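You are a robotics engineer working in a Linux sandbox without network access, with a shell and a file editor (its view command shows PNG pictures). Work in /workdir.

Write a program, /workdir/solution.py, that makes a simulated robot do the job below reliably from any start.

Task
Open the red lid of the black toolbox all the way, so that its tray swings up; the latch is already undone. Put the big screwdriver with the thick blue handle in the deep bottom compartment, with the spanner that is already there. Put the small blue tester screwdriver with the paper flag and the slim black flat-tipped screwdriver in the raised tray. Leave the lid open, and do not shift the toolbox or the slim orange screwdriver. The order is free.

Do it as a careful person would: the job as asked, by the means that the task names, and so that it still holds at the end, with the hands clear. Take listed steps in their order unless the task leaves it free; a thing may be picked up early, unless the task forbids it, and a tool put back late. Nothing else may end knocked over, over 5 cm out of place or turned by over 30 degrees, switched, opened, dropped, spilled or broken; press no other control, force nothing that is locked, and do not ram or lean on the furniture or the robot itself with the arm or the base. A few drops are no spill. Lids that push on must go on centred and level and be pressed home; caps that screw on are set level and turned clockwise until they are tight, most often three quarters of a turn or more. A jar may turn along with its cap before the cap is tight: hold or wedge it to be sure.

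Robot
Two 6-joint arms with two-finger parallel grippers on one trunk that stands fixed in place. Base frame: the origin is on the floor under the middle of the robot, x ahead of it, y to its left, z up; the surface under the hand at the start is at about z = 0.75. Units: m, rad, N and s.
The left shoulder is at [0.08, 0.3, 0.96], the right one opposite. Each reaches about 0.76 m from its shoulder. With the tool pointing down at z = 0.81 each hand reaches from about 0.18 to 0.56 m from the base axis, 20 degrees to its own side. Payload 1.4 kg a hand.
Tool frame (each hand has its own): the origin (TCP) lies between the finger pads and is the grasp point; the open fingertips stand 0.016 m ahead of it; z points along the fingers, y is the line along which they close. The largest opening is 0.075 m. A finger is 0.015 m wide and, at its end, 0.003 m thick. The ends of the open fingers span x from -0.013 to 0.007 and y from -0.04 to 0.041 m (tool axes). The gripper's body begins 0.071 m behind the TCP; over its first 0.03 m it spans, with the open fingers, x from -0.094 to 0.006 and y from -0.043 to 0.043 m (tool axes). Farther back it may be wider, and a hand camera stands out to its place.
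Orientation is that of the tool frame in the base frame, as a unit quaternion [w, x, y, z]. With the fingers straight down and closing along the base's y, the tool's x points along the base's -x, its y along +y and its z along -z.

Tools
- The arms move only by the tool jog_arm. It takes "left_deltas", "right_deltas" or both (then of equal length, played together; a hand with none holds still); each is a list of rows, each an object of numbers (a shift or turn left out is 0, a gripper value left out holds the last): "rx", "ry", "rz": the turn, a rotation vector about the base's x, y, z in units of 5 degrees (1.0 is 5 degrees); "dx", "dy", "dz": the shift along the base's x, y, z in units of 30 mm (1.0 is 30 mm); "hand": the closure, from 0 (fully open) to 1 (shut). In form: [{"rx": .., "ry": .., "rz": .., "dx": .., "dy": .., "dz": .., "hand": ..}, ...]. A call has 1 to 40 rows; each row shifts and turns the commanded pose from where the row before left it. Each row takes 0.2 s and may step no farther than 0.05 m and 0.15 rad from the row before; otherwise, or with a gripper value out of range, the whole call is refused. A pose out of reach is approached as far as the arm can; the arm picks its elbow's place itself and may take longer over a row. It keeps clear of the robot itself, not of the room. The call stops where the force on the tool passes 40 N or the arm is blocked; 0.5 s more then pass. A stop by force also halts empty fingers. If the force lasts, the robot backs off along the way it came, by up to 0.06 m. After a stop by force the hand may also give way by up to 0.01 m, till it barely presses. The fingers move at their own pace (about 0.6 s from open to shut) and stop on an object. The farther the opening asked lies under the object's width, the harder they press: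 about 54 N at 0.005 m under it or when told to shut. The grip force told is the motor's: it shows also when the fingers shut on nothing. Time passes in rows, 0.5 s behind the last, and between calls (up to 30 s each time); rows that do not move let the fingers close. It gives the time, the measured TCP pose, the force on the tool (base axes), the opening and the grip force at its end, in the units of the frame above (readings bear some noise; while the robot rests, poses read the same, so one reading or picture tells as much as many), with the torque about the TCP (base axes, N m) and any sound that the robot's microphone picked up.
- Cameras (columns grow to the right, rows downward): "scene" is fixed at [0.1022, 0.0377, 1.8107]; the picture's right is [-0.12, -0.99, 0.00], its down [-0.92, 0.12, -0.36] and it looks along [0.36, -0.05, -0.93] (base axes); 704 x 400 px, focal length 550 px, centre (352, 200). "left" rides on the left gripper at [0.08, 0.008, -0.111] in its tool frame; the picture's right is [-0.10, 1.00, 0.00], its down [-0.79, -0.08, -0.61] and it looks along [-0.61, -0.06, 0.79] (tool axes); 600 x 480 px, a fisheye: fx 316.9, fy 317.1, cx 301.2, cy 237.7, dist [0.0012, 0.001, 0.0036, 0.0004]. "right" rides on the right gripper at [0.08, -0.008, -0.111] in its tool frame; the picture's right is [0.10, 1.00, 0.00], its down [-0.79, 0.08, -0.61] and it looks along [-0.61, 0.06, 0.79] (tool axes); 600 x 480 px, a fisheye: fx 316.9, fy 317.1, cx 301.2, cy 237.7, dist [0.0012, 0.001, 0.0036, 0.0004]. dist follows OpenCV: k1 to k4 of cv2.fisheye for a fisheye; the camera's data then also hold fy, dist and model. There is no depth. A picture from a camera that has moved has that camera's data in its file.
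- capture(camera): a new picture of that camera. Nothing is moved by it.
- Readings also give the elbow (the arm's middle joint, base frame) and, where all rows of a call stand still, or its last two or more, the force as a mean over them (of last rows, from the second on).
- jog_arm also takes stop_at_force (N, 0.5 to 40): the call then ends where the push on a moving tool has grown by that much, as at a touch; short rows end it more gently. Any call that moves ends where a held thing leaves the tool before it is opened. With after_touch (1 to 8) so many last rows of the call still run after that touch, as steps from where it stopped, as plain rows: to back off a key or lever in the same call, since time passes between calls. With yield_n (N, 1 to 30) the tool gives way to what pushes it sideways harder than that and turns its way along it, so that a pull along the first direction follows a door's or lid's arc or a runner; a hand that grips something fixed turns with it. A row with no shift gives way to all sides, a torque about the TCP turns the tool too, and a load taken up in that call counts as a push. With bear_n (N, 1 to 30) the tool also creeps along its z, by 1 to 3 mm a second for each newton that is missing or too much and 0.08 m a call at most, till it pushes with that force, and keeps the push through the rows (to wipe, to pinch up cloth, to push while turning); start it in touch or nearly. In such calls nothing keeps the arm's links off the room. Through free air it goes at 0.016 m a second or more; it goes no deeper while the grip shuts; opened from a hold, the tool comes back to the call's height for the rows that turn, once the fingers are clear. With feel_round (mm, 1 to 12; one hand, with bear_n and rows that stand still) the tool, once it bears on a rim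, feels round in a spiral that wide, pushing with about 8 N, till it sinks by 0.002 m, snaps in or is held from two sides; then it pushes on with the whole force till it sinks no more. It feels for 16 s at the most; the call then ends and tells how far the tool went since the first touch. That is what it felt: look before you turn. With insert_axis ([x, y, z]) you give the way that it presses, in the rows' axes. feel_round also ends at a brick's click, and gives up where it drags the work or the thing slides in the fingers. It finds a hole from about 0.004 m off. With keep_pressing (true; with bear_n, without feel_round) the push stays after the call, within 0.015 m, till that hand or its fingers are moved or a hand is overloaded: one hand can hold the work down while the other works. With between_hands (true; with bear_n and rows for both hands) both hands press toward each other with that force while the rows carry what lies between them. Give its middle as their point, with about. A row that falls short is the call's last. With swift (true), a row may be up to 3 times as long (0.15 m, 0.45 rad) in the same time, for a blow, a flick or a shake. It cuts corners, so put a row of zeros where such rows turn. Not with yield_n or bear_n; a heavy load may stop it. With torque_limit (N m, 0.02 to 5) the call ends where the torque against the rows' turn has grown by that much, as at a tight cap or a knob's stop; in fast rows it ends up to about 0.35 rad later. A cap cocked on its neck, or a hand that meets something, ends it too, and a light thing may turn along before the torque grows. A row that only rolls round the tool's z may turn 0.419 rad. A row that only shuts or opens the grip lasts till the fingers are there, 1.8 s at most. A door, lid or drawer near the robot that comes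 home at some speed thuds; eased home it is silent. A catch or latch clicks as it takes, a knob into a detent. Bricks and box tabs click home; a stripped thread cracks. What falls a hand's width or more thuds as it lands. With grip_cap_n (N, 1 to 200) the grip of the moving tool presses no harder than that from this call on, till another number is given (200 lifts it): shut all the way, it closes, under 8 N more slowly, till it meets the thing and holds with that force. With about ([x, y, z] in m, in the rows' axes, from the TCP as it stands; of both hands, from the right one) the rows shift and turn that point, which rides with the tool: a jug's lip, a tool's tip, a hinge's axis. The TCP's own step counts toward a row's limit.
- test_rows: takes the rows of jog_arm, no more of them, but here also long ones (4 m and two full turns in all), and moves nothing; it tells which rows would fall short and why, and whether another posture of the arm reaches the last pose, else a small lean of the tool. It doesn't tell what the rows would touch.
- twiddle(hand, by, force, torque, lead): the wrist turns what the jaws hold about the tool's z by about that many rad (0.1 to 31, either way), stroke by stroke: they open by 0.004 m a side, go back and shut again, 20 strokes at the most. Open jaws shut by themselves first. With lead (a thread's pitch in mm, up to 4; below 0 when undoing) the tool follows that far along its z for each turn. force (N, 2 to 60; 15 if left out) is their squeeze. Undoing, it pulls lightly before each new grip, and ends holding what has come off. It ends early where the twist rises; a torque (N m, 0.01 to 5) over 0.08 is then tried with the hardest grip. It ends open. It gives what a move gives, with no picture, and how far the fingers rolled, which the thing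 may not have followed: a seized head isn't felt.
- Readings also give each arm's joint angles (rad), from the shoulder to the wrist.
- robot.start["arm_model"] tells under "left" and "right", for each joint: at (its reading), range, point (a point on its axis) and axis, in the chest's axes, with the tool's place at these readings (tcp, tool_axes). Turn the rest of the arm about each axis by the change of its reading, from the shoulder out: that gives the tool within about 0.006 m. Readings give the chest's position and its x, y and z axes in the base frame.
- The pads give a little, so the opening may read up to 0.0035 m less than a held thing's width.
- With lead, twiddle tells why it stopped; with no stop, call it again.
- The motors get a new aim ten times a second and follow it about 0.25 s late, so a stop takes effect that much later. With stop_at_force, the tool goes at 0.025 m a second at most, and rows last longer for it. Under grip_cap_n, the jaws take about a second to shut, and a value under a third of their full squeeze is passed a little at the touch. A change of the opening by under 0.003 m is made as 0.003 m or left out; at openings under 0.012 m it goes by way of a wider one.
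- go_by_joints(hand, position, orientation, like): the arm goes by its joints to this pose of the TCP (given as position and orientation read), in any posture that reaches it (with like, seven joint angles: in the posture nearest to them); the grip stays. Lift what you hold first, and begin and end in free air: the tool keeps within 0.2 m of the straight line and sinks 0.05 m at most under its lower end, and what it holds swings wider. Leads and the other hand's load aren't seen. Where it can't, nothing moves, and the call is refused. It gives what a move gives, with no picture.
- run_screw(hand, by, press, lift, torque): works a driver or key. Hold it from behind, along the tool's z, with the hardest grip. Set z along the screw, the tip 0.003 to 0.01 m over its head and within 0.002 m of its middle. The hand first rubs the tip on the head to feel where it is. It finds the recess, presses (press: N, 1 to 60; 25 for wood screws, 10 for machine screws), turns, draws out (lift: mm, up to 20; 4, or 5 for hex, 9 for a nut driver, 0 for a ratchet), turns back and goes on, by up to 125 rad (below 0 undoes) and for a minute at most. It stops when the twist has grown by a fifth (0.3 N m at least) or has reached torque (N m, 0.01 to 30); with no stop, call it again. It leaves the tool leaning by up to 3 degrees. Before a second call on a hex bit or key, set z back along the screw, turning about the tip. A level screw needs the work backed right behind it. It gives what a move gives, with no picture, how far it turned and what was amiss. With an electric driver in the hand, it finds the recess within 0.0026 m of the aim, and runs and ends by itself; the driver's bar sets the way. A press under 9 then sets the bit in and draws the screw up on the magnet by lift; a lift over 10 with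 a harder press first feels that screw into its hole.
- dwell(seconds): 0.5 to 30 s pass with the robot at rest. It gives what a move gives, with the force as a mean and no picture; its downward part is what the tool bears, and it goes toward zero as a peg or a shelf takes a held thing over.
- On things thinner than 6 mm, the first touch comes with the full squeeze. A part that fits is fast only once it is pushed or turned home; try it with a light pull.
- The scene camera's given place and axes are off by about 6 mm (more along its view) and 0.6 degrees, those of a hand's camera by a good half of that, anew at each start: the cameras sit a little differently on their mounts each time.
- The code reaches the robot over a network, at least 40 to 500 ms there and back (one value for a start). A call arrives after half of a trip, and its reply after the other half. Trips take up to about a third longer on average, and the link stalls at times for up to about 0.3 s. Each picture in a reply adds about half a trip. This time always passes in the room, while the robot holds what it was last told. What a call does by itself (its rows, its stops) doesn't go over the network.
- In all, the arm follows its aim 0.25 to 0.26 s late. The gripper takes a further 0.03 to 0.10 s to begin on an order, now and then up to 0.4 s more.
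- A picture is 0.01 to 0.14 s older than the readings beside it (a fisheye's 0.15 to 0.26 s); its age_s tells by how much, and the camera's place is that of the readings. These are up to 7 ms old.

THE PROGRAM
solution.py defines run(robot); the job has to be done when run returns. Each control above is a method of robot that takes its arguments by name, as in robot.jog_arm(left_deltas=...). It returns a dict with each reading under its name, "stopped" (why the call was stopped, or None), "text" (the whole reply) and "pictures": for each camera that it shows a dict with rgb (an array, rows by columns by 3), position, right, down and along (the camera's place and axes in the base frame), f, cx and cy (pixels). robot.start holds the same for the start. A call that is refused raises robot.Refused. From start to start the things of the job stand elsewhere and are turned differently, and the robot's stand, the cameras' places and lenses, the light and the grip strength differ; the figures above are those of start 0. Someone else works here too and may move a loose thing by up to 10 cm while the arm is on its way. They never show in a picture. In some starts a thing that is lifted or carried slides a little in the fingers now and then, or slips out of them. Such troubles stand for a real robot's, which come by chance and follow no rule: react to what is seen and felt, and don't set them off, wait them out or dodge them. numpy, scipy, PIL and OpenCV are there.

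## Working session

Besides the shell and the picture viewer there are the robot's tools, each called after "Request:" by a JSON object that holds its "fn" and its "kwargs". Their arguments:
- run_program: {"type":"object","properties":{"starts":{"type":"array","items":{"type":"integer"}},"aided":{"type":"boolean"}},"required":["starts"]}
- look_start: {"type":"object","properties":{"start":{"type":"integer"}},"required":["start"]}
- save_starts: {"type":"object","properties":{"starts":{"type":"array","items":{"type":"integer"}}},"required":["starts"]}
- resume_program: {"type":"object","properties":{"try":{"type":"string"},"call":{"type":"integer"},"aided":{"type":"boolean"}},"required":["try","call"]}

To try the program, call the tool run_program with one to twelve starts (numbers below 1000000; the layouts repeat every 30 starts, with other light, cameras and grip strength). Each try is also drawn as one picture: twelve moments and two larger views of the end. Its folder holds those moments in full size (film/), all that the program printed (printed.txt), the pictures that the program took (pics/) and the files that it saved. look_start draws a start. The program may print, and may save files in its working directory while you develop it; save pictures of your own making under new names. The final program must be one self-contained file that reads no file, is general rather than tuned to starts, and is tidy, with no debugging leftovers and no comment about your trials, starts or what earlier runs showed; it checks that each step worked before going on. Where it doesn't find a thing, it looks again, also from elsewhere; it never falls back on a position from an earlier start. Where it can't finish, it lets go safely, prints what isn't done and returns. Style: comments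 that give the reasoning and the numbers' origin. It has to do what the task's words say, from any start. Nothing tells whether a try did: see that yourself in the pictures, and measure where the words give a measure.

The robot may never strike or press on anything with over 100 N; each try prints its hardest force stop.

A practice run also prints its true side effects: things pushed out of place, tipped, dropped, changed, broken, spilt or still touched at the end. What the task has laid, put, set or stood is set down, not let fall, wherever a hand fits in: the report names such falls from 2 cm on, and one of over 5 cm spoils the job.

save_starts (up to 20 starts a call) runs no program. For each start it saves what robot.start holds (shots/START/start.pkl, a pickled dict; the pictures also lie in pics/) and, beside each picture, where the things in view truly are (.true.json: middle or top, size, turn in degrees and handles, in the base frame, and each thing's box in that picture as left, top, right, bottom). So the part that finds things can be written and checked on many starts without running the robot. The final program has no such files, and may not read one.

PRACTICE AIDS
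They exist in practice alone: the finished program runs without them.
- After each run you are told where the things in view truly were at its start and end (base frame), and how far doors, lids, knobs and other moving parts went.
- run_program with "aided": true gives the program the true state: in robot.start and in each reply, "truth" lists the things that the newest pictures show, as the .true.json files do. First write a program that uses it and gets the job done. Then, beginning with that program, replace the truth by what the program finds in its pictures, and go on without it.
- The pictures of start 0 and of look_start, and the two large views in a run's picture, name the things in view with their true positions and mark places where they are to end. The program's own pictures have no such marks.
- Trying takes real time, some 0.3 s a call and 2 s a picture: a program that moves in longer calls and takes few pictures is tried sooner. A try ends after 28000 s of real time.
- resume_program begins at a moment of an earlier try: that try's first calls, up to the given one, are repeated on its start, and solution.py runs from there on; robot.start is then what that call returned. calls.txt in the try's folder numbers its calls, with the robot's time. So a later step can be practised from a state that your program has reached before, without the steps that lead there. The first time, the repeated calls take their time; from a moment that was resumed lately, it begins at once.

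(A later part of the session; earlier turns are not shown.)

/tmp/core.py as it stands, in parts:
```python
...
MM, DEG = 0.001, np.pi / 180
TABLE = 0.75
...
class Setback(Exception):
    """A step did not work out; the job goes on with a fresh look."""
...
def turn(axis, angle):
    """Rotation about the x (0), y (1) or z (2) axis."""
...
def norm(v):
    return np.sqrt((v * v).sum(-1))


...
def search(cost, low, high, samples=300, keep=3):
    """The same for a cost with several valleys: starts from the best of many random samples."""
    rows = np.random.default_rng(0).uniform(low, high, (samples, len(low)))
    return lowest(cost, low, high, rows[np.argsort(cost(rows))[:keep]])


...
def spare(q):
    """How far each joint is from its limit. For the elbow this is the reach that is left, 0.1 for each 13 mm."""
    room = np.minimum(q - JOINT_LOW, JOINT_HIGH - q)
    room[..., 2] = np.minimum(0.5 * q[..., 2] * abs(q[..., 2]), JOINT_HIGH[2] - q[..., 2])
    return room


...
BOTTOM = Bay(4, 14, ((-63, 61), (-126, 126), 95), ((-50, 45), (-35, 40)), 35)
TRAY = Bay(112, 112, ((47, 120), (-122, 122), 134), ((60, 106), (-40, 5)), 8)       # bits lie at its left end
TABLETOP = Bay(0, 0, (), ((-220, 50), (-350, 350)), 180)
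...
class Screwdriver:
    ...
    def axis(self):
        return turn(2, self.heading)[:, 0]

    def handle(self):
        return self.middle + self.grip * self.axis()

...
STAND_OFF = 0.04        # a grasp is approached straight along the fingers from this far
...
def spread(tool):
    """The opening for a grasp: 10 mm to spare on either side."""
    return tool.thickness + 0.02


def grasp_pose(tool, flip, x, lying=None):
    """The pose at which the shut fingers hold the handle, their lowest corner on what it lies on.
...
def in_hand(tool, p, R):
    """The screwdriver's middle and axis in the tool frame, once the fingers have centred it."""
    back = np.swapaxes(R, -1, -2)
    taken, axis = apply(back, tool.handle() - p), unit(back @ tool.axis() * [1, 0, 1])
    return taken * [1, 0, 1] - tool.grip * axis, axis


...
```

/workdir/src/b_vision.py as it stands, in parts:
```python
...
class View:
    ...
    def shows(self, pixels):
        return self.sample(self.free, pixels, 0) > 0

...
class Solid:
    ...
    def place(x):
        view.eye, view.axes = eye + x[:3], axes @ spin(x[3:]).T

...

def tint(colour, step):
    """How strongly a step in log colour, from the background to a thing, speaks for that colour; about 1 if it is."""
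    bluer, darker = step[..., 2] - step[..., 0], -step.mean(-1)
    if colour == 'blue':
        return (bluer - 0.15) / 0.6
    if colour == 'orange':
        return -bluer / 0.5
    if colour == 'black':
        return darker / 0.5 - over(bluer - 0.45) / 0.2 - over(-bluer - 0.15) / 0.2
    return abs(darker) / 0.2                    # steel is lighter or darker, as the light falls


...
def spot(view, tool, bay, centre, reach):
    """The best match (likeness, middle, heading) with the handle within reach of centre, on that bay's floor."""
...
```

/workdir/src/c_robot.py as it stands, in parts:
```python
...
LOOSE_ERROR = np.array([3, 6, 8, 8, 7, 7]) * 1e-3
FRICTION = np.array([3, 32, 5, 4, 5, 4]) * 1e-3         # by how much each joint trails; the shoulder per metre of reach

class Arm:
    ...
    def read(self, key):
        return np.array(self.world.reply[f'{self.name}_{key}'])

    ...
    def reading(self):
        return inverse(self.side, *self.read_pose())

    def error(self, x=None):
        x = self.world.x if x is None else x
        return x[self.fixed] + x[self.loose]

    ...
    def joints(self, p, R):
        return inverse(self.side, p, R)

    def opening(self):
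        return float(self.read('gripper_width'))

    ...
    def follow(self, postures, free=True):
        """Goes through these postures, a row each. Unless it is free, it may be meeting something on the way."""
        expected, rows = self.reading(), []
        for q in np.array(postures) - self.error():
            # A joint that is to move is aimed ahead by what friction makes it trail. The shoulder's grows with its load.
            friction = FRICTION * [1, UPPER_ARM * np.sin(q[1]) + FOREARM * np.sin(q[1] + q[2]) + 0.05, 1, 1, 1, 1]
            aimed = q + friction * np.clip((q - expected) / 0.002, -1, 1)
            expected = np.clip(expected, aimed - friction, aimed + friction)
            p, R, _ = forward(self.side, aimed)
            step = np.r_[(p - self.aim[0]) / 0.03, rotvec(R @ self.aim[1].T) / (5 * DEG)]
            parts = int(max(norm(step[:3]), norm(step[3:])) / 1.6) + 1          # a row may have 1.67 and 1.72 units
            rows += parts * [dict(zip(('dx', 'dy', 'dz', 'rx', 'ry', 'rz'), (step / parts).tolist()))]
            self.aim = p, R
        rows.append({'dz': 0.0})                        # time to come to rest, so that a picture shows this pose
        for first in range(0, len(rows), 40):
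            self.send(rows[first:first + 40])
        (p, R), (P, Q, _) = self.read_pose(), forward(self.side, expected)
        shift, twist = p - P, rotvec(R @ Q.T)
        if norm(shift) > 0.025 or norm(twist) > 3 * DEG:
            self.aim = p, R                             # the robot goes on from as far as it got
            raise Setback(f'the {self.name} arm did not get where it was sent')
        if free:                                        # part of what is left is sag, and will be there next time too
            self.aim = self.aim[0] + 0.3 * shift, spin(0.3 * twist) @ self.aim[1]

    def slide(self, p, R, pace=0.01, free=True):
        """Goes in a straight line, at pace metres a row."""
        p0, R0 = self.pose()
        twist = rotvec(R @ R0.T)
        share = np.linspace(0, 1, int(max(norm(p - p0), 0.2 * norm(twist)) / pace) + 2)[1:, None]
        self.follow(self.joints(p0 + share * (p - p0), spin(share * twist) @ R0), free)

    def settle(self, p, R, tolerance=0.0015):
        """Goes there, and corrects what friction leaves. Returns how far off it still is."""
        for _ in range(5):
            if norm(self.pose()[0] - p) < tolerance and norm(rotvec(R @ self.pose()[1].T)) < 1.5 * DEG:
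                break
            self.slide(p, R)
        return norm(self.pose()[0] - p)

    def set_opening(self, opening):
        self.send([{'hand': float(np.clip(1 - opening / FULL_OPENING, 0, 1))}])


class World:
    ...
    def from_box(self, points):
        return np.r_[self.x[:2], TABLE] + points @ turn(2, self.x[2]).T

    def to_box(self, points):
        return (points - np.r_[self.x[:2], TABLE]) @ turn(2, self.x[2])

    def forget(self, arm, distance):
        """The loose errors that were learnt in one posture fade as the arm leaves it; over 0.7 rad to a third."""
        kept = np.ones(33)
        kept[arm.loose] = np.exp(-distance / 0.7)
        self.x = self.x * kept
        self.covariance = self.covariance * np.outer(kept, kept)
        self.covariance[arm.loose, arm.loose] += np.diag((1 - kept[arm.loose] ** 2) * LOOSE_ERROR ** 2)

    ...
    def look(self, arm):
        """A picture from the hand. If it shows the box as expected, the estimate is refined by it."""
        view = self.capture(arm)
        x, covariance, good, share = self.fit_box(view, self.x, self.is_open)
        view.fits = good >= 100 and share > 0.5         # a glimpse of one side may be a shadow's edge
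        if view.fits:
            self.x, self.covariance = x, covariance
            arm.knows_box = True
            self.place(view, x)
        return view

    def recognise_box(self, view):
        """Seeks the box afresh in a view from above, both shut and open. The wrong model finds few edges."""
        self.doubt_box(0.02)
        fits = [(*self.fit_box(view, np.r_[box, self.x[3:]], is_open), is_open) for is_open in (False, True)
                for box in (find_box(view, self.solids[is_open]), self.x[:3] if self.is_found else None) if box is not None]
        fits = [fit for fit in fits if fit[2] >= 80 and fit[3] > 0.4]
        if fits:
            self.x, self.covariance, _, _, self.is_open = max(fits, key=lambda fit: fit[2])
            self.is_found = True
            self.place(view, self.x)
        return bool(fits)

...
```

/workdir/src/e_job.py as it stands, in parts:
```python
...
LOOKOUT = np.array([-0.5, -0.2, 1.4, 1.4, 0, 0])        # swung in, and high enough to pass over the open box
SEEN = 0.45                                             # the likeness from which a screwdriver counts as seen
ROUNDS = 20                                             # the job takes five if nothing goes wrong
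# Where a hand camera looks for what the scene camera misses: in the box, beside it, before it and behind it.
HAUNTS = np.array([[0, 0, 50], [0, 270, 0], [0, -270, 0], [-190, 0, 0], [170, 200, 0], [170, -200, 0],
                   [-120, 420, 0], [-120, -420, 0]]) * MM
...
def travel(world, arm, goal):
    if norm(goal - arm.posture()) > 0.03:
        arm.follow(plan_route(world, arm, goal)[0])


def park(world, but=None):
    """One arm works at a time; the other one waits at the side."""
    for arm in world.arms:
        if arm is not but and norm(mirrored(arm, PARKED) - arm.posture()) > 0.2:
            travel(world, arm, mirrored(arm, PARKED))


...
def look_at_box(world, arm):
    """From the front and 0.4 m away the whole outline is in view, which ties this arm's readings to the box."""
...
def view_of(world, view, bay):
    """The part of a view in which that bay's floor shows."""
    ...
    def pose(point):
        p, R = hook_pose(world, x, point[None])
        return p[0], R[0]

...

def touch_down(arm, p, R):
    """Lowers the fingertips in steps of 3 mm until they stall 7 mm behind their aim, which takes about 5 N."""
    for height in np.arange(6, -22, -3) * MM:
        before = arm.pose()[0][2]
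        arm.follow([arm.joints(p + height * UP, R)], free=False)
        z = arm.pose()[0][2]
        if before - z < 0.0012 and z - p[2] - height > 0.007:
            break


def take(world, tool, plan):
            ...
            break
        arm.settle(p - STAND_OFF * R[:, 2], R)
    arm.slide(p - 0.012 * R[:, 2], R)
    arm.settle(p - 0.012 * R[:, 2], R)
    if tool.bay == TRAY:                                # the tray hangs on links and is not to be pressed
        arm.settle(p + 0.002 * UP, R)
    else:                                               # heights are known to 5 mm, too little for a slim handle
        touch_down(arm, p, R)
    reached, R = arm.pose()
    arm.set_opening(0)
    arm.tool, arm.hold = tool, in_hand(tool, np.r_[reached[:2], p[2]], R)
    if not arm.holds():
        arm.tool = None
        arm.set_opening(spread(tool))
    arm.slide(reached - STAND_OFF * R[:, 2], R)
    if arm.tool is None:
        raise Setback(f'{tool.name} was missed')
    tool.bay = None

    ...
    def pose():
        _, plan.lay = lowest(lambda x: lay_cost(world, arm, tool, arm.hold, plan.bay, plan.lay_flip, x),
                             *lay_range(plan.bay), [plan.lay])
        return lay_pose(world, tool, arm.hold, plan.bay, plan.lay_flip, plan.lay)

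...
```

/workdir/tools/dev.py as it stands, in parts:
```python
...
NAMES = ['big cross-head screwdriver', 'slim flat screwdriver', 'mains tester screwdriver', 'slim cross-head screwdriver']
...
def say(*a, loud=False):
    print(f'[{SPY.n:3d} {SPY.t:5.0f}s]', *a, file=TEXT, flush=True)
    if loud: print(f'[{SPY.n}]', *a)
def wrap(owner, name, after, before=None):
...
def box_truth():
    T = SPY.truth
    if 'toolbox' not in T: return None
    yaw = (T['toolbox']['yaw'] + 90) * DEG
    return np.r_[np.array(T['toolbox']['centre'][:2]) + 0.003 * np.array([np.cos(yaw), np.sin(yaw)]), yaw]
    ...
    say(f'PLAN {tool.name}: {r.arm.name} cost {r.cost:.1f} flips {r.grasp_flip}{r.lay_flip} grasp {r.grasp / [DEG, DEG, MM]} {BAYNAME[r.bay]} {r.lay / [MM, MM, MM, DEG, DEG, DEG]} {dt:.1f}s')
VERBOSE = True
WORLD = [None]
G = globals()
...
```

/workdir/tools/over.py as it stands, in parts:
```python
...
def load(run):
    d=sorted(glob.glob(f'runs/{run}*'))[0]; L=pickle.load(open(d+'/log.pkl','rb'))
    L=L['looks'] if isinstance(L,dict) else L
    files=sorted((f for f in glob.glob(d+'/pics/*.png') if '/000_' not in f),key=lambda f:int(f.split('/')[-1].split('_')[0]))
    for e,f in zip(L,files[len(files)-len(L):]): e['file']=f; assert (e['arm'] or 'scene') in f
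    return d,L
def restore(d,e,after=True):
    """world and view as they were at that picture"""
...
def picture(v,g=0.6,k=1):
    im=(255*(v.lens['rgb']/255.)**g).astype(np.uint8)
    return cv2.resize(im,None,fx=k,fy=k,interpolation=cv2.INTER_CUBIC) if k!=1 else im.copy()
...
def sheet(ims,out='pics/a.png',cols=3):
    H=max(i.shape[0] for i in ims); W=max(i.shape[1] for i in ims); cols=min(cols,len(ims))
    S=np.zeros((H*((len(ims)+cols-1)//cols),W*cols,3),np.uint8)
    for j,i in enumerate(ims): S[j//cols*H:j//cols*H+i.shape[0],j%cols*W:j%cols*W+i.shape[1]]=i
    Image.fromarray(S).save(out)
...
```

```bash
cd /workdir; awk -F'[][ ]+' '{n=$2+0} n>=56 && n<=112' runs/016_start6/log.txt | grep -v 'route rows\|view cost\|fit scene' | cut -c1-190 | tr -s ' '
```

```text
[ 56 137s] fit left open=True good 190 share 0.97 box err [-17.1 -1.9 -0.4] lid 120.0 tcp [-161.6 44.4 275.1] moved [-8.2 7.2 -3.7] err [ -5.6 -5.7 3.2 41.7 8.4 -19.3] 0.1s
[ 57 138s] opening 30.4 -> 30.3 force 0.1
[ 58 143s] left rows 15 to [ 63.2 280.6 46.7] off [-0.2 1.1 -1.7] [-0.1 0.1 -0.1] F [-3.3 0.7 1.4] w 30.3
[ 59 143s] fit left open=True good 71 share 0.95 box err [-18.5 2.6 -0. ] lid 120.0 tcp [ 59.1 268.3 41.8] moved [ -3.9 -13.4 -3.3] err [-27.5 -5.9 10.9 46.5 31. -0.5] 0.1s
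[ 59 143s] spot left slim black table 0.88 (array([664.9, 114.4, 755.2]), 158) err [ 8.9 -7.6 0.2] -0.3 0.1s
[ 60 145s] left rows 3 to [ 88.7 278.2 46.7] off [-0.6 0.1 -1.6] [0. 0.2 0.2] F [-8.6 3.7 1.1] w 30.3
[ 61 146s] left rows 1 to [ 88.7 278.2 46.7] off [ 1.1 -1. 3.1] [-0.1 -0.2 -0.1] F [-1. -0.1 -1.2] w 30.3
[ 62 147s] left rows 1 to [ 88.7 278.2 46.7] off [-0.3 -0. -2.5] [-0.1 0.1 0. ] F [ 5.8 -3.2 -0.2] w 30.3
[ 63 148s] left rows 1 to [ 88.7 278.2 46.7] off [-0. -0.1 2.6] [ 0.1 0. -0.1] F [12.7 -2.3 -2.2] w 30.3
[ 64 150s] left rows 1 to [ 88.7 278.2 46.7] off [-1.5 0. -3.3] [ 0.3 0.4 -0.1] F [-1.7 1.3 1.2] w 30.3
[ 65 150s] fit left open=True good 61 share 0.92 box err [-18.2 2. -0.1] lid 120.0 tcp [ 82. 265.1 39.3] moved [ -5.1 -13.1 -4.1] err [-26.7 -5.7 12.5 47.7 28.8 -1.7] 0.1s
[ 65 150s] spot left slim black table 0.69 (array([664.7, 114.2, 755.2]), 158) err [ 8.7 -7.8 0.2] 0.2 0.1s
[ 66 152s] left rows 3 to [104.9 271.6 25. ] off [-0.9 0.9 -2.4] [ 0.2 0.3 -0.1] F [-12.4 3.8 0.6] w 30.3
[ 67 153s] left rows 1 to [104.9 271.6 25. ] off [ 1.1 -0.3 4.6] [-0.4 -0.4 0.1] F [-3.7 1.2 -0.9] w 30.3
[ 68 154s] left rows 1 to [104.9 271.6 25. ] off [1.2 0.3 0.4] [-0. -0. 0.1] F [ 1.3 -1. 0.5] w 30.3
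[ 69 155s] left rows 1 to [132.5 262.8 69.5] off [-0.7 0.3 -1.8] [0.1 0.3 0.1] F [-8.7 3.8 1.6] w 30.3
[ 70 156s] opening 0.0 -> 0.0 force 35.1
[ 71 158s] opening 30.4 -> 29.9 force 0.0
[ 72 160s] left rows 4 to [104.9 273.2 95.5] off [1. 0.8 3.4] [ 0. -0.2 -0.1] F [13.5 -4.6 -1.4] w 29.9
[ 72 160s] SETBACK the slim black screwdriver was missed
[ 73 167s] left rows 30 to [-424.2 789.4 209.9] off [-1.1 -0.3 -0.7] [0.2 0.1 0.3] F [2.1 5.3 2.2] w 29.9
[ 74 167s] spot scene slim black table 0.80 (array([639.5, 117.2, 755.2]), 158) err [-16.5 -4.8 0.2] 0.5 0.2s
[ 74 167s] spot scene blue teste table 0.80 (array([ 651.6, -404.5, 757. ]), 62) err [-18.4 -2.5 1. ] 0.7 0.1s
[ 74 167s] spot scene orange scr table 0.62 (array([ 639.6, -560.3, 755.2]), 2) err [-18.4 -0.3 0.2] 1.9 0.1s
[ 74 167s] spot scene blue teste table 0.80 (array([ 651.6, -404.5, 757. ]), 62) err [-18.4 -2.5 1. ] 0.7 0.1s
[ 74 167s] spot scene orange scr table 0.62 (array([ 639.6, -560.3, 755.2]), 2) err [-18.4 -0.3 0.2] 1.9 0.1s
[ 74 167s] spot scene orange scr table 0.62 (array([ 639.6, -560.3, 755.2]), 2) err [-18.4 -0.3 0.2] 1.9 0.1s
[ 74 167s] PLAN the slim black screwdriver: left cost 7.3 flips 10 grasp [39.2 0.2 0.8] table [-190.9 156.5 8.3 24.6 2.1 -0. ] 5.5s
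[ 75 175s] opening 30.4 -> 29.9 force 0.0
[ 76 182s] left rows 29 to [ 63.2 280.4 46.7] off [-2.8 0.7 -4.4] [ 0.1 0.9 -0.1] F [0. 0.2 0.3] w 29.9
[ 77 182s] fit left open=True good 68 share 0.96 box err [-18.3 2.3 -0.2] lid 120.0 tcp [ 56.7 270.6 38.5] moved [ -3.6 -10.4 -3.8] err [-23.6 -3.5 8.7 45.9 30.6 -2.5] 0.1s
[ 77 182s] spot left slim black table 0.83 (array([665.2, 111. , 755.2]), 158) err [ 9.2 -11. 0.2] -0.4 0.1s
[ 78 184s] left rows 3 to [ 89. 274.4 46.7] off [-0.3 0.5 -1.6] [-0.1 0.1 -0. ] F [-7.8 2.6 0.9] w 29.9
[ 79 185s] left rows 1 to [ 89. 274.4 46.7] off [ 0.5 -0.9 2.3] [ 0.2 -0.2 0.1] F [ 2.3 -1.4 -1.1] w 29.9
[ 80 186s] left rows 1 to [ 89. 274.4 46.7] off [-1. 1. -2.5] [0.1 0.2 0. ] F [-11.8 3.2 1.2] w 29.9
[ 81 188s] left rows 1 to [ 89. 274.4 46.7] off [ 0.6 -0.7 1.2] [ 0.1 -0.2 -0.1] F [ 1. -0.7 0.1] w 29.9
[ 82 189s] left rows 1 to [ 89. 274.4 46.7] off [ 0.9 -0.1 0.3] [-0.3 -0.2 -0.1] F [ 1.1 0. -0.3] w 29.9
[ 83 189s] fit left open=True good 65 share 0.87 box err [-18. 2.3 -0.3] lid 120.0 tcp [ 83. 261.7 41.3] moved [ -6.9 -12.7 -5.7] err [-26.9 -4.2 13.7 48.2 29.1 0.9] 0.1s
[ 83 189s] spot left slim black table 0.72 (array([665.6, 115.2, 755.2]), 158) err [ 9.6 -6.8 0.2] 0.1 0.1s
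[ 84 191s] left rows 3 to [105.8 272.2 25. ] off [-0.6 0.4 -1.7] [ 0.4 -0.1 0. ] F [-13.1 3.9 1.4] w 29.9
[ 85 192s] left rows 1 to [105.8 272.2 25. ] off [-0.7 -0.4 -2.6] [-0.1 0.2 0. ] F [-8.2 1.2 1.1] w 29.9
[ 86 193s] left rows 1 to [105.8 272.2 25. ] off [ 3.1 -0.6 9.3] [-0.1 -0.8 0.1] F [13. -3.7 -2.2] w 29.9
[ 87 194s] left rows 1 to [105.8 272.2 25. ] off [-0.2 -0.5 -0.9] [-0.1 0. 0. ] F [ 0.8 -0.9 1. ] w 29.9
[ 88 196s] left rows 1 to [136.3 262.7 78.3] off [-3.2 0.8 -6.5] [ 0.2 0.9 -0. ] F [-12.3 3. 0.9] w 29.9
[ 89 197s] opening 0.0 -> 0.0 force 38.8
[ 90 198s] opening 30.4 -> 29.9 force 0.0
[ 91 200s] left rows 5 to [105.8 273.7 99.2] off [ 1.7 -1.4 2.3] [-0.1 -0.1 -0.2] F [10.2 -3.3 -1.2] w 29.9
[ 91 200s] SETBACK the slim black screwdriver was missed
[ 92 207s] left rows 30 to [-424.5 788.8 209.9] off [-1.2 0.7 -0.9] [ 0.2 0.1 -0. ] F [1. 4.2 0.5] w 29.9
[ 93 207s] spot scene slim black table 0.80 (array([639.1, 117.4, 755.2]), 158) err [-16.9 -4.6 0.2] 0.5 0.1s
[ 93 207s] spot scene blue teste table 0.80 (array([ 651.5, -404.3, 757. ]), 62) err [-18.5 -2.3 1. ] 0.8 0.1s
[ 93 207s] spot scene orange scr table 0.62 (array([ 639.5, -559.9, 755.2]), 2) err [-18.5 0.1 0.2] 1.9 0.1s
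[ 93 207s] spot scene blue teste table 0.80 (array([ 651.5, -404.3, 757. ]), 62) err [-18.5 -2.3 1. ] 0.8 0.1s
[ 93 207s] spot scene orange scr table 0.62 (array([ 639.5, -559.9, 755.2]), 2) err [-18.5 0.1 0.2] 1.9 0.1s
[ 93 207s] spot scene orange scr table 0.62 (array([ 639.5, -559.9, 755.2]), 2) err [-18.5 0.1 0.2] 1.9 0.1s
[ 93 207s] PLAN the slim black screwdriver: left cost 7.4 flips 10 grasp [39.1 0.2 0.8] table [-197.3 100.7 8.3 24.5 2.1 -0. ] 4.7s
[ 94 214s] opening 30.4 -> 29.9 force 0.0
[ 95 221s] left rows 29 to [ 63.2 280.3 46.7] off [-3.6 1. -5. ] [ 0.2 0.8 -0. ] F [-6.2 1.7 0. ] w 29.9
[ 96 221s] fit left open=True good 66 share 0.96 box err [-18.4 2.3 -0.2] lid 120.0 tcp [ 56. 271. 38.2] moved [ -3.6 -10.3 -3.5] err [-23.4 -4.3 9. 45.6 28.7 -3.8] 0.1s
[ 96 221s] spot left slim black table 0.83 (array([663.8, 111.6, 755.2]), 158) err [ 7.8 -10.4 0.2] -0.3 0.1s
[ 97 223s] left rows 3 to [ 88. 274.7 46.7] off [-0.7 0.7 -2. ] [-0. 0. 0.1] F [-8.9 2.7 1.4] w 29.9
[ 98 224s] left rows 1 to [ 88. 274.7 46.7] off [-0.4 -0.4 -1.3] [0.1 0.1 0. ] F [-9.5 2.1 -0.1] w 29.9
[ 99 224s] fit left open=True good 60 share 0.85 box err [-18.1 2.2 -0.3] lid 120.0 tcp [ 81.8 262. 40.9] moved [ -5.7 -12.3 -4.6] err [-26.2 -4.8 12.4 46.3 28.6 -1.3] 0.1s
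[ 99 224s] spot left slim black table 0.72 (array([659.2, 115.8, 755.2]), 157) err [ 3.2 -6.2 0.2] -0.8 0.1s
[100 226s] left rows 3 to [ 99.7 272.2 25. ] off [-0.5 -0.1 -1.2] [-0. -0.1 -0.1] F [-11.8 2.4 1.2] w 29.9
[101 227s] left rows 1 to [106.7 269.4 21.7] off [ 1. -1.1 3.9] [-0.2 -0.4 0.1] F [-13.7 4.5 2.8] w 29.9
[102 228s] left rows 1 to [106.7 269.4 18.7] off [ 0.8 -0.2 1.3] [-0.1 -0.1 -0. ] F [-8. 1.6 1.1] w 29.9
[103 229s] left rows 1 to [106.7 269.4 15.7] off [ 3. -0.8 5.3] [-0.3 -0.7 -0. ] F [ 7.3 -1.9 -0.7] w 29.9
[104 230s] left rows 1 to [106.7 269.4 12.7] off [ 2.3 -1.2 6.7] [-0.1 -0.9 0. ] F [ 6. -1.7 5.4] w 29.9
[105 232s] left rows 1 to [106.7 269.4 9.7] off [ 2.7 -0.6 10. ] [-0.2 -0.6 0.1] F [-1.3 0.5 3.3] w 29.9
[106 233s] opening 0.0 -> 10.5 force 50.3
[107 235s] left rows 5 to [ 85.7 278.4 50.5] off [-2.2 0.9 -2.7] [ 0.1 0.7 -0. ] F [ 7. -2.3 -2.3] w 10.5
[108 235s] fit left open=True good 64 share 0.85 box err [-18.2 2.5 -0.2] lid 120.0 tcp [ 76.7 266. 41.8] moved [ -6.7 -13.2 -5.9] err [-27.5 -4.2 14.6 47.3 27.1 -0.6] 0.1s
[109 242s] left rows 18 to [-175.8 60. 54.7] off [2.6 0.6 0.2] [ 0.1 -0.2 0.1] F [ 0.5 -0.6 1.3] w 10.5
[110 242s] fit left open=True good 94 share 0.82 box err [-17.1 -0.6 -0.6] lid 120.0 tcp [-176.7 57.4 53. ] moved [-3.5 -3.2 -1.9] err [-16.3 -2.5 3.4 40. 21.3 -17.6] 0.1s
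[111 244s] left rows 3 to [-191.5 88. 36. ] off [ 0.5 -0.2 1.2] [-0.2 0. 0.2] F [ 2.2 -3.8 -2.7] w 10.5
[112 244s] fit left open=True good 65 share 0.82 box err [-16.2 -3. -0.6] lid 120.0 tcp [-195.5 89. 34.6] moved [-4.5 1.2 -2.6] err [-13.4 -5.4 15.5 28.2 17.3 -26.5] 0.1s
```

```bash
cd /workdir; grep -h 'spot.*\(tray\|bottom\)\|PLAN' runs/016_start*/log.txt | cut -c1-170 | tr -s ' '; cat > /tmp/h5.py <<'P'
import sys; sys.path.insert(0,'tools')
from over import *
import re
ims=[]
for run in sys.argv[1:]:
    d,L=load(run)
    ns={int(l[1:4]) for l in open(d+'/log.txt') if re.search('spot.*(tray|bottom)',l)}
    for e in L:
        if e['n'] in ns:
            w,v=restore(d,e); im=picture(v)
            for bay in (BOTTOM,TRAY):
                for c in cv2.findContours(view_of(w,v,bay).free,cv2.RETR_LIST,cv2.CHAIN_APPROX_SIMPLE)[0]: cv2.polylines(im,[c],True,(90,160,90),1)
            cv2.putText(im,f"{run} {e['n']}",(65,15),0,0.5,(255,255,0)); ims.append(im[:400,60:540])
sheet(ims)
P
python3 /tmp/h5.py 016_start6 016_start19
```

```text
[ 35 67s] PLAN the big blue screwdriver: left cost 14.7 flips 10 grasp [16.8 2.6 0. ] table [-181.4 148.6 7.2 -43.3 3. -0. ] 8.1s
[ 60 122s] PLAN the big blue screwdriver: right cost 12.5 flips 00 grasp [ 34.6 -18.4 -8.8] bottom [ 36.8 -5.9 15.4 -6.4 6.5 -30.3] 7.4s
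[ 83 172s] spot right big blue s bottom 0.51 (array([703.4, -33.3, 766.5]), 92) err [-3.6 26.7 3.5] -1.6 0.1s
[ 85 181s] PLAN the slim black screwdriver: left cost 11.9 flips 00 grasp [20.1 0.3 -0.4] table [-220. 109.7 8.3 -116.9 1.9 -0. ] 5.0s
[112 224s] PLAN the slim black screwdriver: right cost 9.1 flips 10 grasp [-7. -2. -3.5] tray [ 90.1 -34.9 13.9 -3.6 4.5 -49.9] 3.2s
[136 277s] spot right slim black tray 0.53 (array([ 780.1, -103. , 867.2]), 262) err [ 8.1 -23. 0.2] 171.6 0.2s
[138 286s] PLAN the blue tester: right cost 10.0 flips 00 grasp [23.2 1.4 -1.6] tray [ 90.7 -21.1 13.1 5.9 4.9 -52.8] 2.7s
[160 322s] spot right blue teste tray 0.82 (array([747.7, -67.4, 869. ]), 102) err [-1.3 -1.4 1. ] 1.3 0.1s
[ 32 65s] PLAN the big blue screwdriver: right cost 9.4 flips 00 grasp [ 31.5 -29.5 -7.9] bottom [-22.6 -5.1 7.9 2.2 6.7 3.2] 4.3s
[ 52 113s] spot right big blue s bottom 0.57 (array([ 540.9, -149.5, 766.5]), 81) err [-14.1 15.5 3.5] -0.1 0.1s
[ 54 121s] PLAN the slim black screwdriver: left cost 7.3 flips 10 grasp [39.1 0.2 0.8] table [-193.8 88.6 8.3 22.3 2.1 -0. ] 5.7s
[ 74 167s] PLAN the slim black screwdriver: left cost 7.3 flips 10 grasp [39.2 0.2 0.8] table [-190.9 156.5 8.3 24.6 2.1 -0. ] 5.5s
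[ 93 207s] PLAN the slim black screwdriver: left cost 7.4 flips 10 grasp [39.1 0.2 0.8] table [-197.3 100.7 8.3 24.5 2.1 -0. ] 4.7s
[117 257s] PLAN the blue tester: right cost 5.0 flips 10 grasp [-8.2 14.9 -1.5] tray [ 83.2 -19.5 8.5 -5.3 4.5 -23.3] 2.6s
[139 302s] spot right blue teste tray 0.91 (array([ 654.3, -178.7, 869. ]), 92) err [-14.7 -1.7 1. ] 1.5 0.2s
[141 311s] PLAN the slim black screwdriver: right cost 4.3 flips 01 grasp [-7.6 2.2 -3. ] tray [ 75.5 -21.3 10.9 -4. 2. 22.9] 3.5s
[166 368s] spot right slim black tray 0.55 (array([ 621.8, -189.8, 867.2]), 91) err [-34.2 -3.8 0.2] -170.1 0.1s
```

View /workdir/pics/a.png

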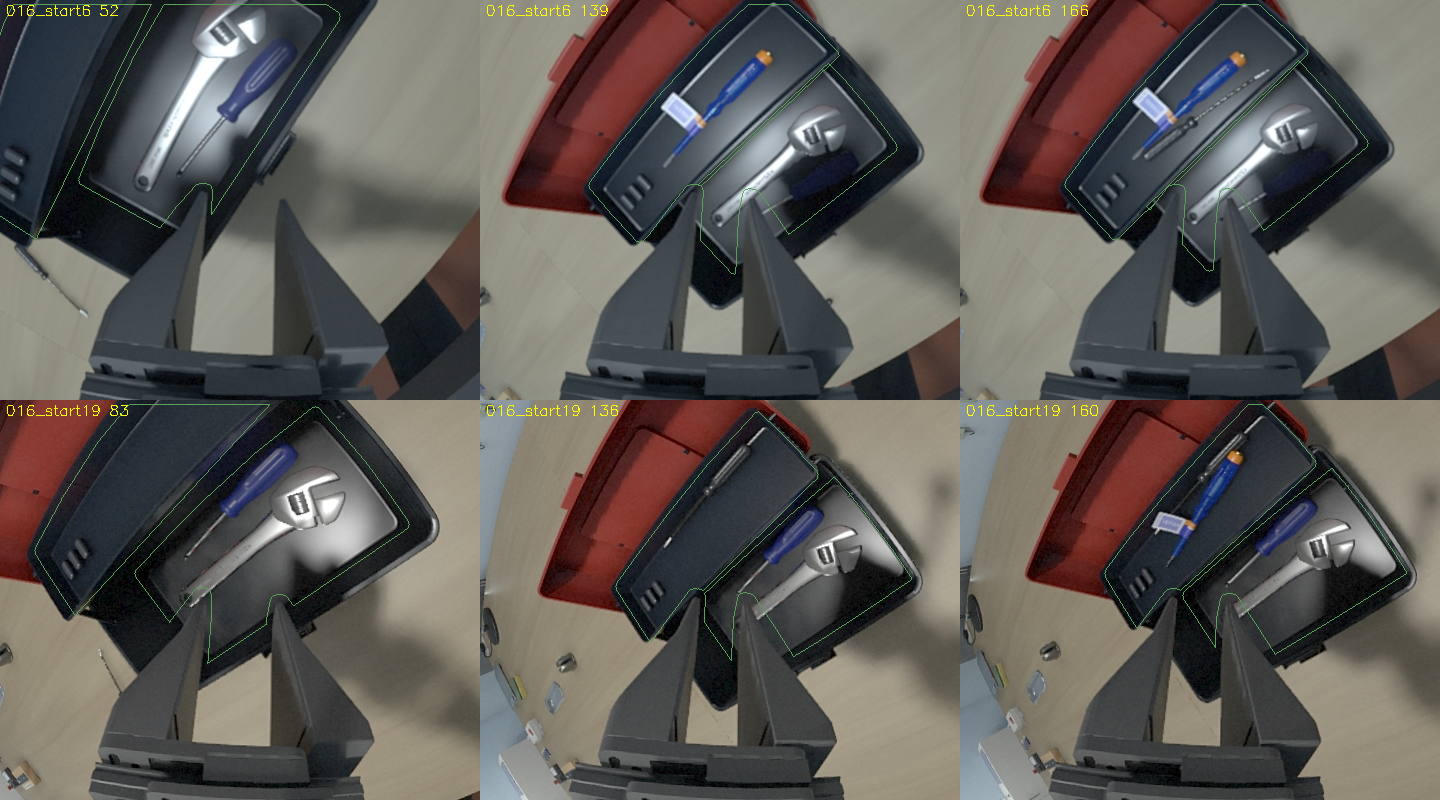

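```bash
cd /workdir; python3 - <<'P'
c=open('src/c_robot.py').read()
c=c.replace("FRICTION = np.array([3, 32, 5, 4, 5, 4])","FRICTION = np.array([3, 29, 5, 4, 5, 4])")
c=c.replace('''        expected, rows = self.reading(), []
        for q in np.array(postures) - self.error():
''','''        expected, rows, readings = self.reading(), [], np.array(postures) - self.error()
        if spare(readings).min() < 0:
            raise Setback(f'the {self.name} arm cannot reach that far')
        for q in readings:
''')
c=c.replace('''    def forget(self, arm, distance):''','''    def adopt(self, x, covariance):
        """Takes over a refined estimate. The screwdrivers were seen together with the box, so they go along with it."""
        places = [(tool, self.to_box(tool.middle), tool.heading - self.x[2]) for tool in self.tools if tool.bay]
        self.x, self.covariance = x, covariance
        for tool, middle, heading in places:
            tool.middle, tool.heading = self.from_box(middle), heading + x[2]

    def forget(self, arm, distance):''')
c=c.replace('''            self.x, self.covariance = x, covariance
            arm.knows_box = True
''','''            self.adopt(x, covariance)
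            arm.knows_box = True
''')
c=c.replace('''            self.x, self.covariance, _, _, self.is_open = max(fits, key=lambda fit: fit[2])
            self.is_found = True
            self.place(view, self.x)
''','''            x, covariance, _, _, self.is_open = max(fits, key=lambda fit: fit[2])
            self.adopt(x, covariance)
            self.place(view, x)
            self.is_found = True
''')
c=c.replace('''    def recognise_box(self, view):''','''    def sight(self, view, tool):
        """Finds a screwdriver in a close view, and tells whether it still lies where it was seen from above.

        Its place beside the box is known to 3 mm from there, so it is a landmark too, where little of the box shows.
        """
        score, middle, heading = spot(view, tool, TABLETOP, tool.handle(), 0.04)
        if score < SEEN or np.cos(heading - tool.heading) < np.cos(12 * DEG):
            return False
        ray = view.axes @ (middle + tool.grip * turn(2, heading)[:, 0] - view.eye)
        known, own_axes = self.to_box(tool.handle()), turn(2, heading - self.x[2])[:, :2]

        def miss(x):                                    # along the handle and across it
            self.place(view, x, True)
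            way = ray @ view.axes
            return (view.eye + way * (known[2] - view.eye[2]) / way[2] - known) @ own_axes

        off = miss(self.x)
        slope = np.array([miss(self.x + nudge) - off for nudge in 1e-6 * np.eye(len(self.x))]).T / 1e-6
        weight = np.linalg.inv(slope @ self.covariance @ slope.T + np.diag([0.005, 0.003]) ** 2)
        if off @ weight @ off > 5 ** 2:
            return False
        gain = self.covariance @ slope.T @ weight
        self.adopt(self.x - gain @ off, self.covariance - gain @ slope @ self.covariance)
        tool.heading = heading
        tool.middle = self.from_box(known + own_axes @ (miss(self.x) * [0.5, 1])) - tool.grip * tool.axis()
        return True

    def recognise_box(self, view):''')
open('src/c_robot.py','w').write(c)
e=open('src/e_job.py').read()
e=e.replace("SEEN = 0.45                                             # the likeness from which a screwdriver counts as seen\n","")
old=e[e.index('def touch_down('):e.index('    reached, R = arm.pose()\n')]
new='''def touch_down(arm, p, R, down):
    """Lowers the fingertips in steps of 3 mm until they stall 7 mm behind their aim, which takes about 5 N."""
    for depth in np.arange(-9, 22, 3) * MM:
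        before = arm.pose()[0][2]
        arm.follow([arm.joints(p + depth * down, R)], free=False)
        z = arm.pose()[0][2]
        if before - z < 0.0012 and z - (p[2] - depth) > 0.007:
            break


def take(world, tool, plan):
    arm = plan.arm
    park(world, arm)
    if not arm.knows_box:
        look_at_box(world, arm)
    arm.set_opening(spread(tool))
    p, R = grasp_pose(tool, plan.grasp_flip, plan.grasp)
    travel(world, arm, arm.joints(p - STAND_OFF * R[:, 2], R))
    for _ in range(3):
        view = world.look(arm)
        if tool.bay == TABLETOP and not world.sight(view_of(world, view, TABLETOP), tool):
            tool.mirages += 1
            raise Setback(f'{tool.name} is not where it was seen')
        p, R = grasp_pose(tool, plan.grasp_flip, plan.grasp)
        if norm(p - STAND_OFF * R[:, 2] - arm.pose()[0]) < 0.012:
            break
        arm.settle(p - STAND_OFF * R[:, 2], R, 0.005)
    tool.mirages = 0
    down = R[:, 2] - (R[:, 2] @ tool.axis()) * tool.axis()      # keeps the handle midway between the fingers
    down /= -down[2]
    arm.slide(p - 0.025 * down, R)
    arm.settle(p - 0.015 * down, R, 0.003)
    if tool.bay == TRAY:                                # the tray hangs on links and is not to be pressed
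        arm.settle(p - 0.002 * down, R)
    else:                                               # heights are known to 5 mm, too little for a slim handle
        touch_down(arm, p, R, down)
'''
e=e.replace(old,new)
e=e.replace("arm.tool, arm.hold = tool, in_hand(tool, np.r_[reached[:2], p[2]], R)","arm.tool, arm.hold = tool, in_hand(tool, reached + (reached[2] - p[2]) * down, R)")
open('src/e_job.py','w').write(e)
b=open('src/b_vision.py').read()
b=b.replace('''def tint(colour, step):''','''SEEN = 0.45                                     # the likeness from which a screwdriver counts as seen


def tint(colour, step):''')
open('src/b_vision.py','w').write(b)
d=open('tools/dev.py').read()
d=d.replace("VERBOSE = True\n","""def before_sight(w, view, tool): B4[:] = w.to_box(view.arm.pose()[0]), w.to_box(tool.middle)
def on_sight(r, dt, w, view, tool):
    T = SPY.truth.get(NAMES[w.tools.index(tool)]); b = box_truth(); e = ''
    if T and b is not None: e = ((w.to_box(tool.middle) - (T['centre'] - np.r_[b[:2], TABLE]) @ turn(2, b[2])) @ turn(2, tool.heading)) / MM
    say(f'  sight {r} tcp moved', (w.to_box(view.arm.pose()[0]) - B4[0]) / MM, 'tool moved', (w.to_box(tool.middle) - B4[1]) / MM, 'err', e)
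B4 = []
wrap(World, 'sight', on_sight, before_sight)
wrap(globals(), 'touch_down', lambda r, dt, arm, p, R, down: say('  touch', (arm.pose()[0] - p) / MM))
def held(arm):
    T = SPY.fresh.get(NAMES[arm.world.tools.index(arm.tool)]); b = box_truth()
    if T and b is not None:
        p, R = arm.pose(); w = arm.world; c = w.from_box((T['centre'] - np.r_[b[:2], TABLE]) @ turn(2, b[2])); ax = R @ arm.hold[1]
        say('  held off', ((c - p) @ R - arm.hold[0]) / MM, f"tilt {T['tilt']} model {abs(np.arcsin(ax[2])) / DEG:.0f} yaw {(np.arctan2(ax[1], ax[0]) / DEG - T['yaw'] + 180) % 360 - 180:.0f} w {arm.opening() / MM:.1f}")
wrap(World, 'look', lambda r, dt, w, arm: arm.tool and held(arm))
VERBOSE = True
""")
open('tools/dev.py','w').write(d)
P
tools/build.sh dev
```

```text
(no output)
```

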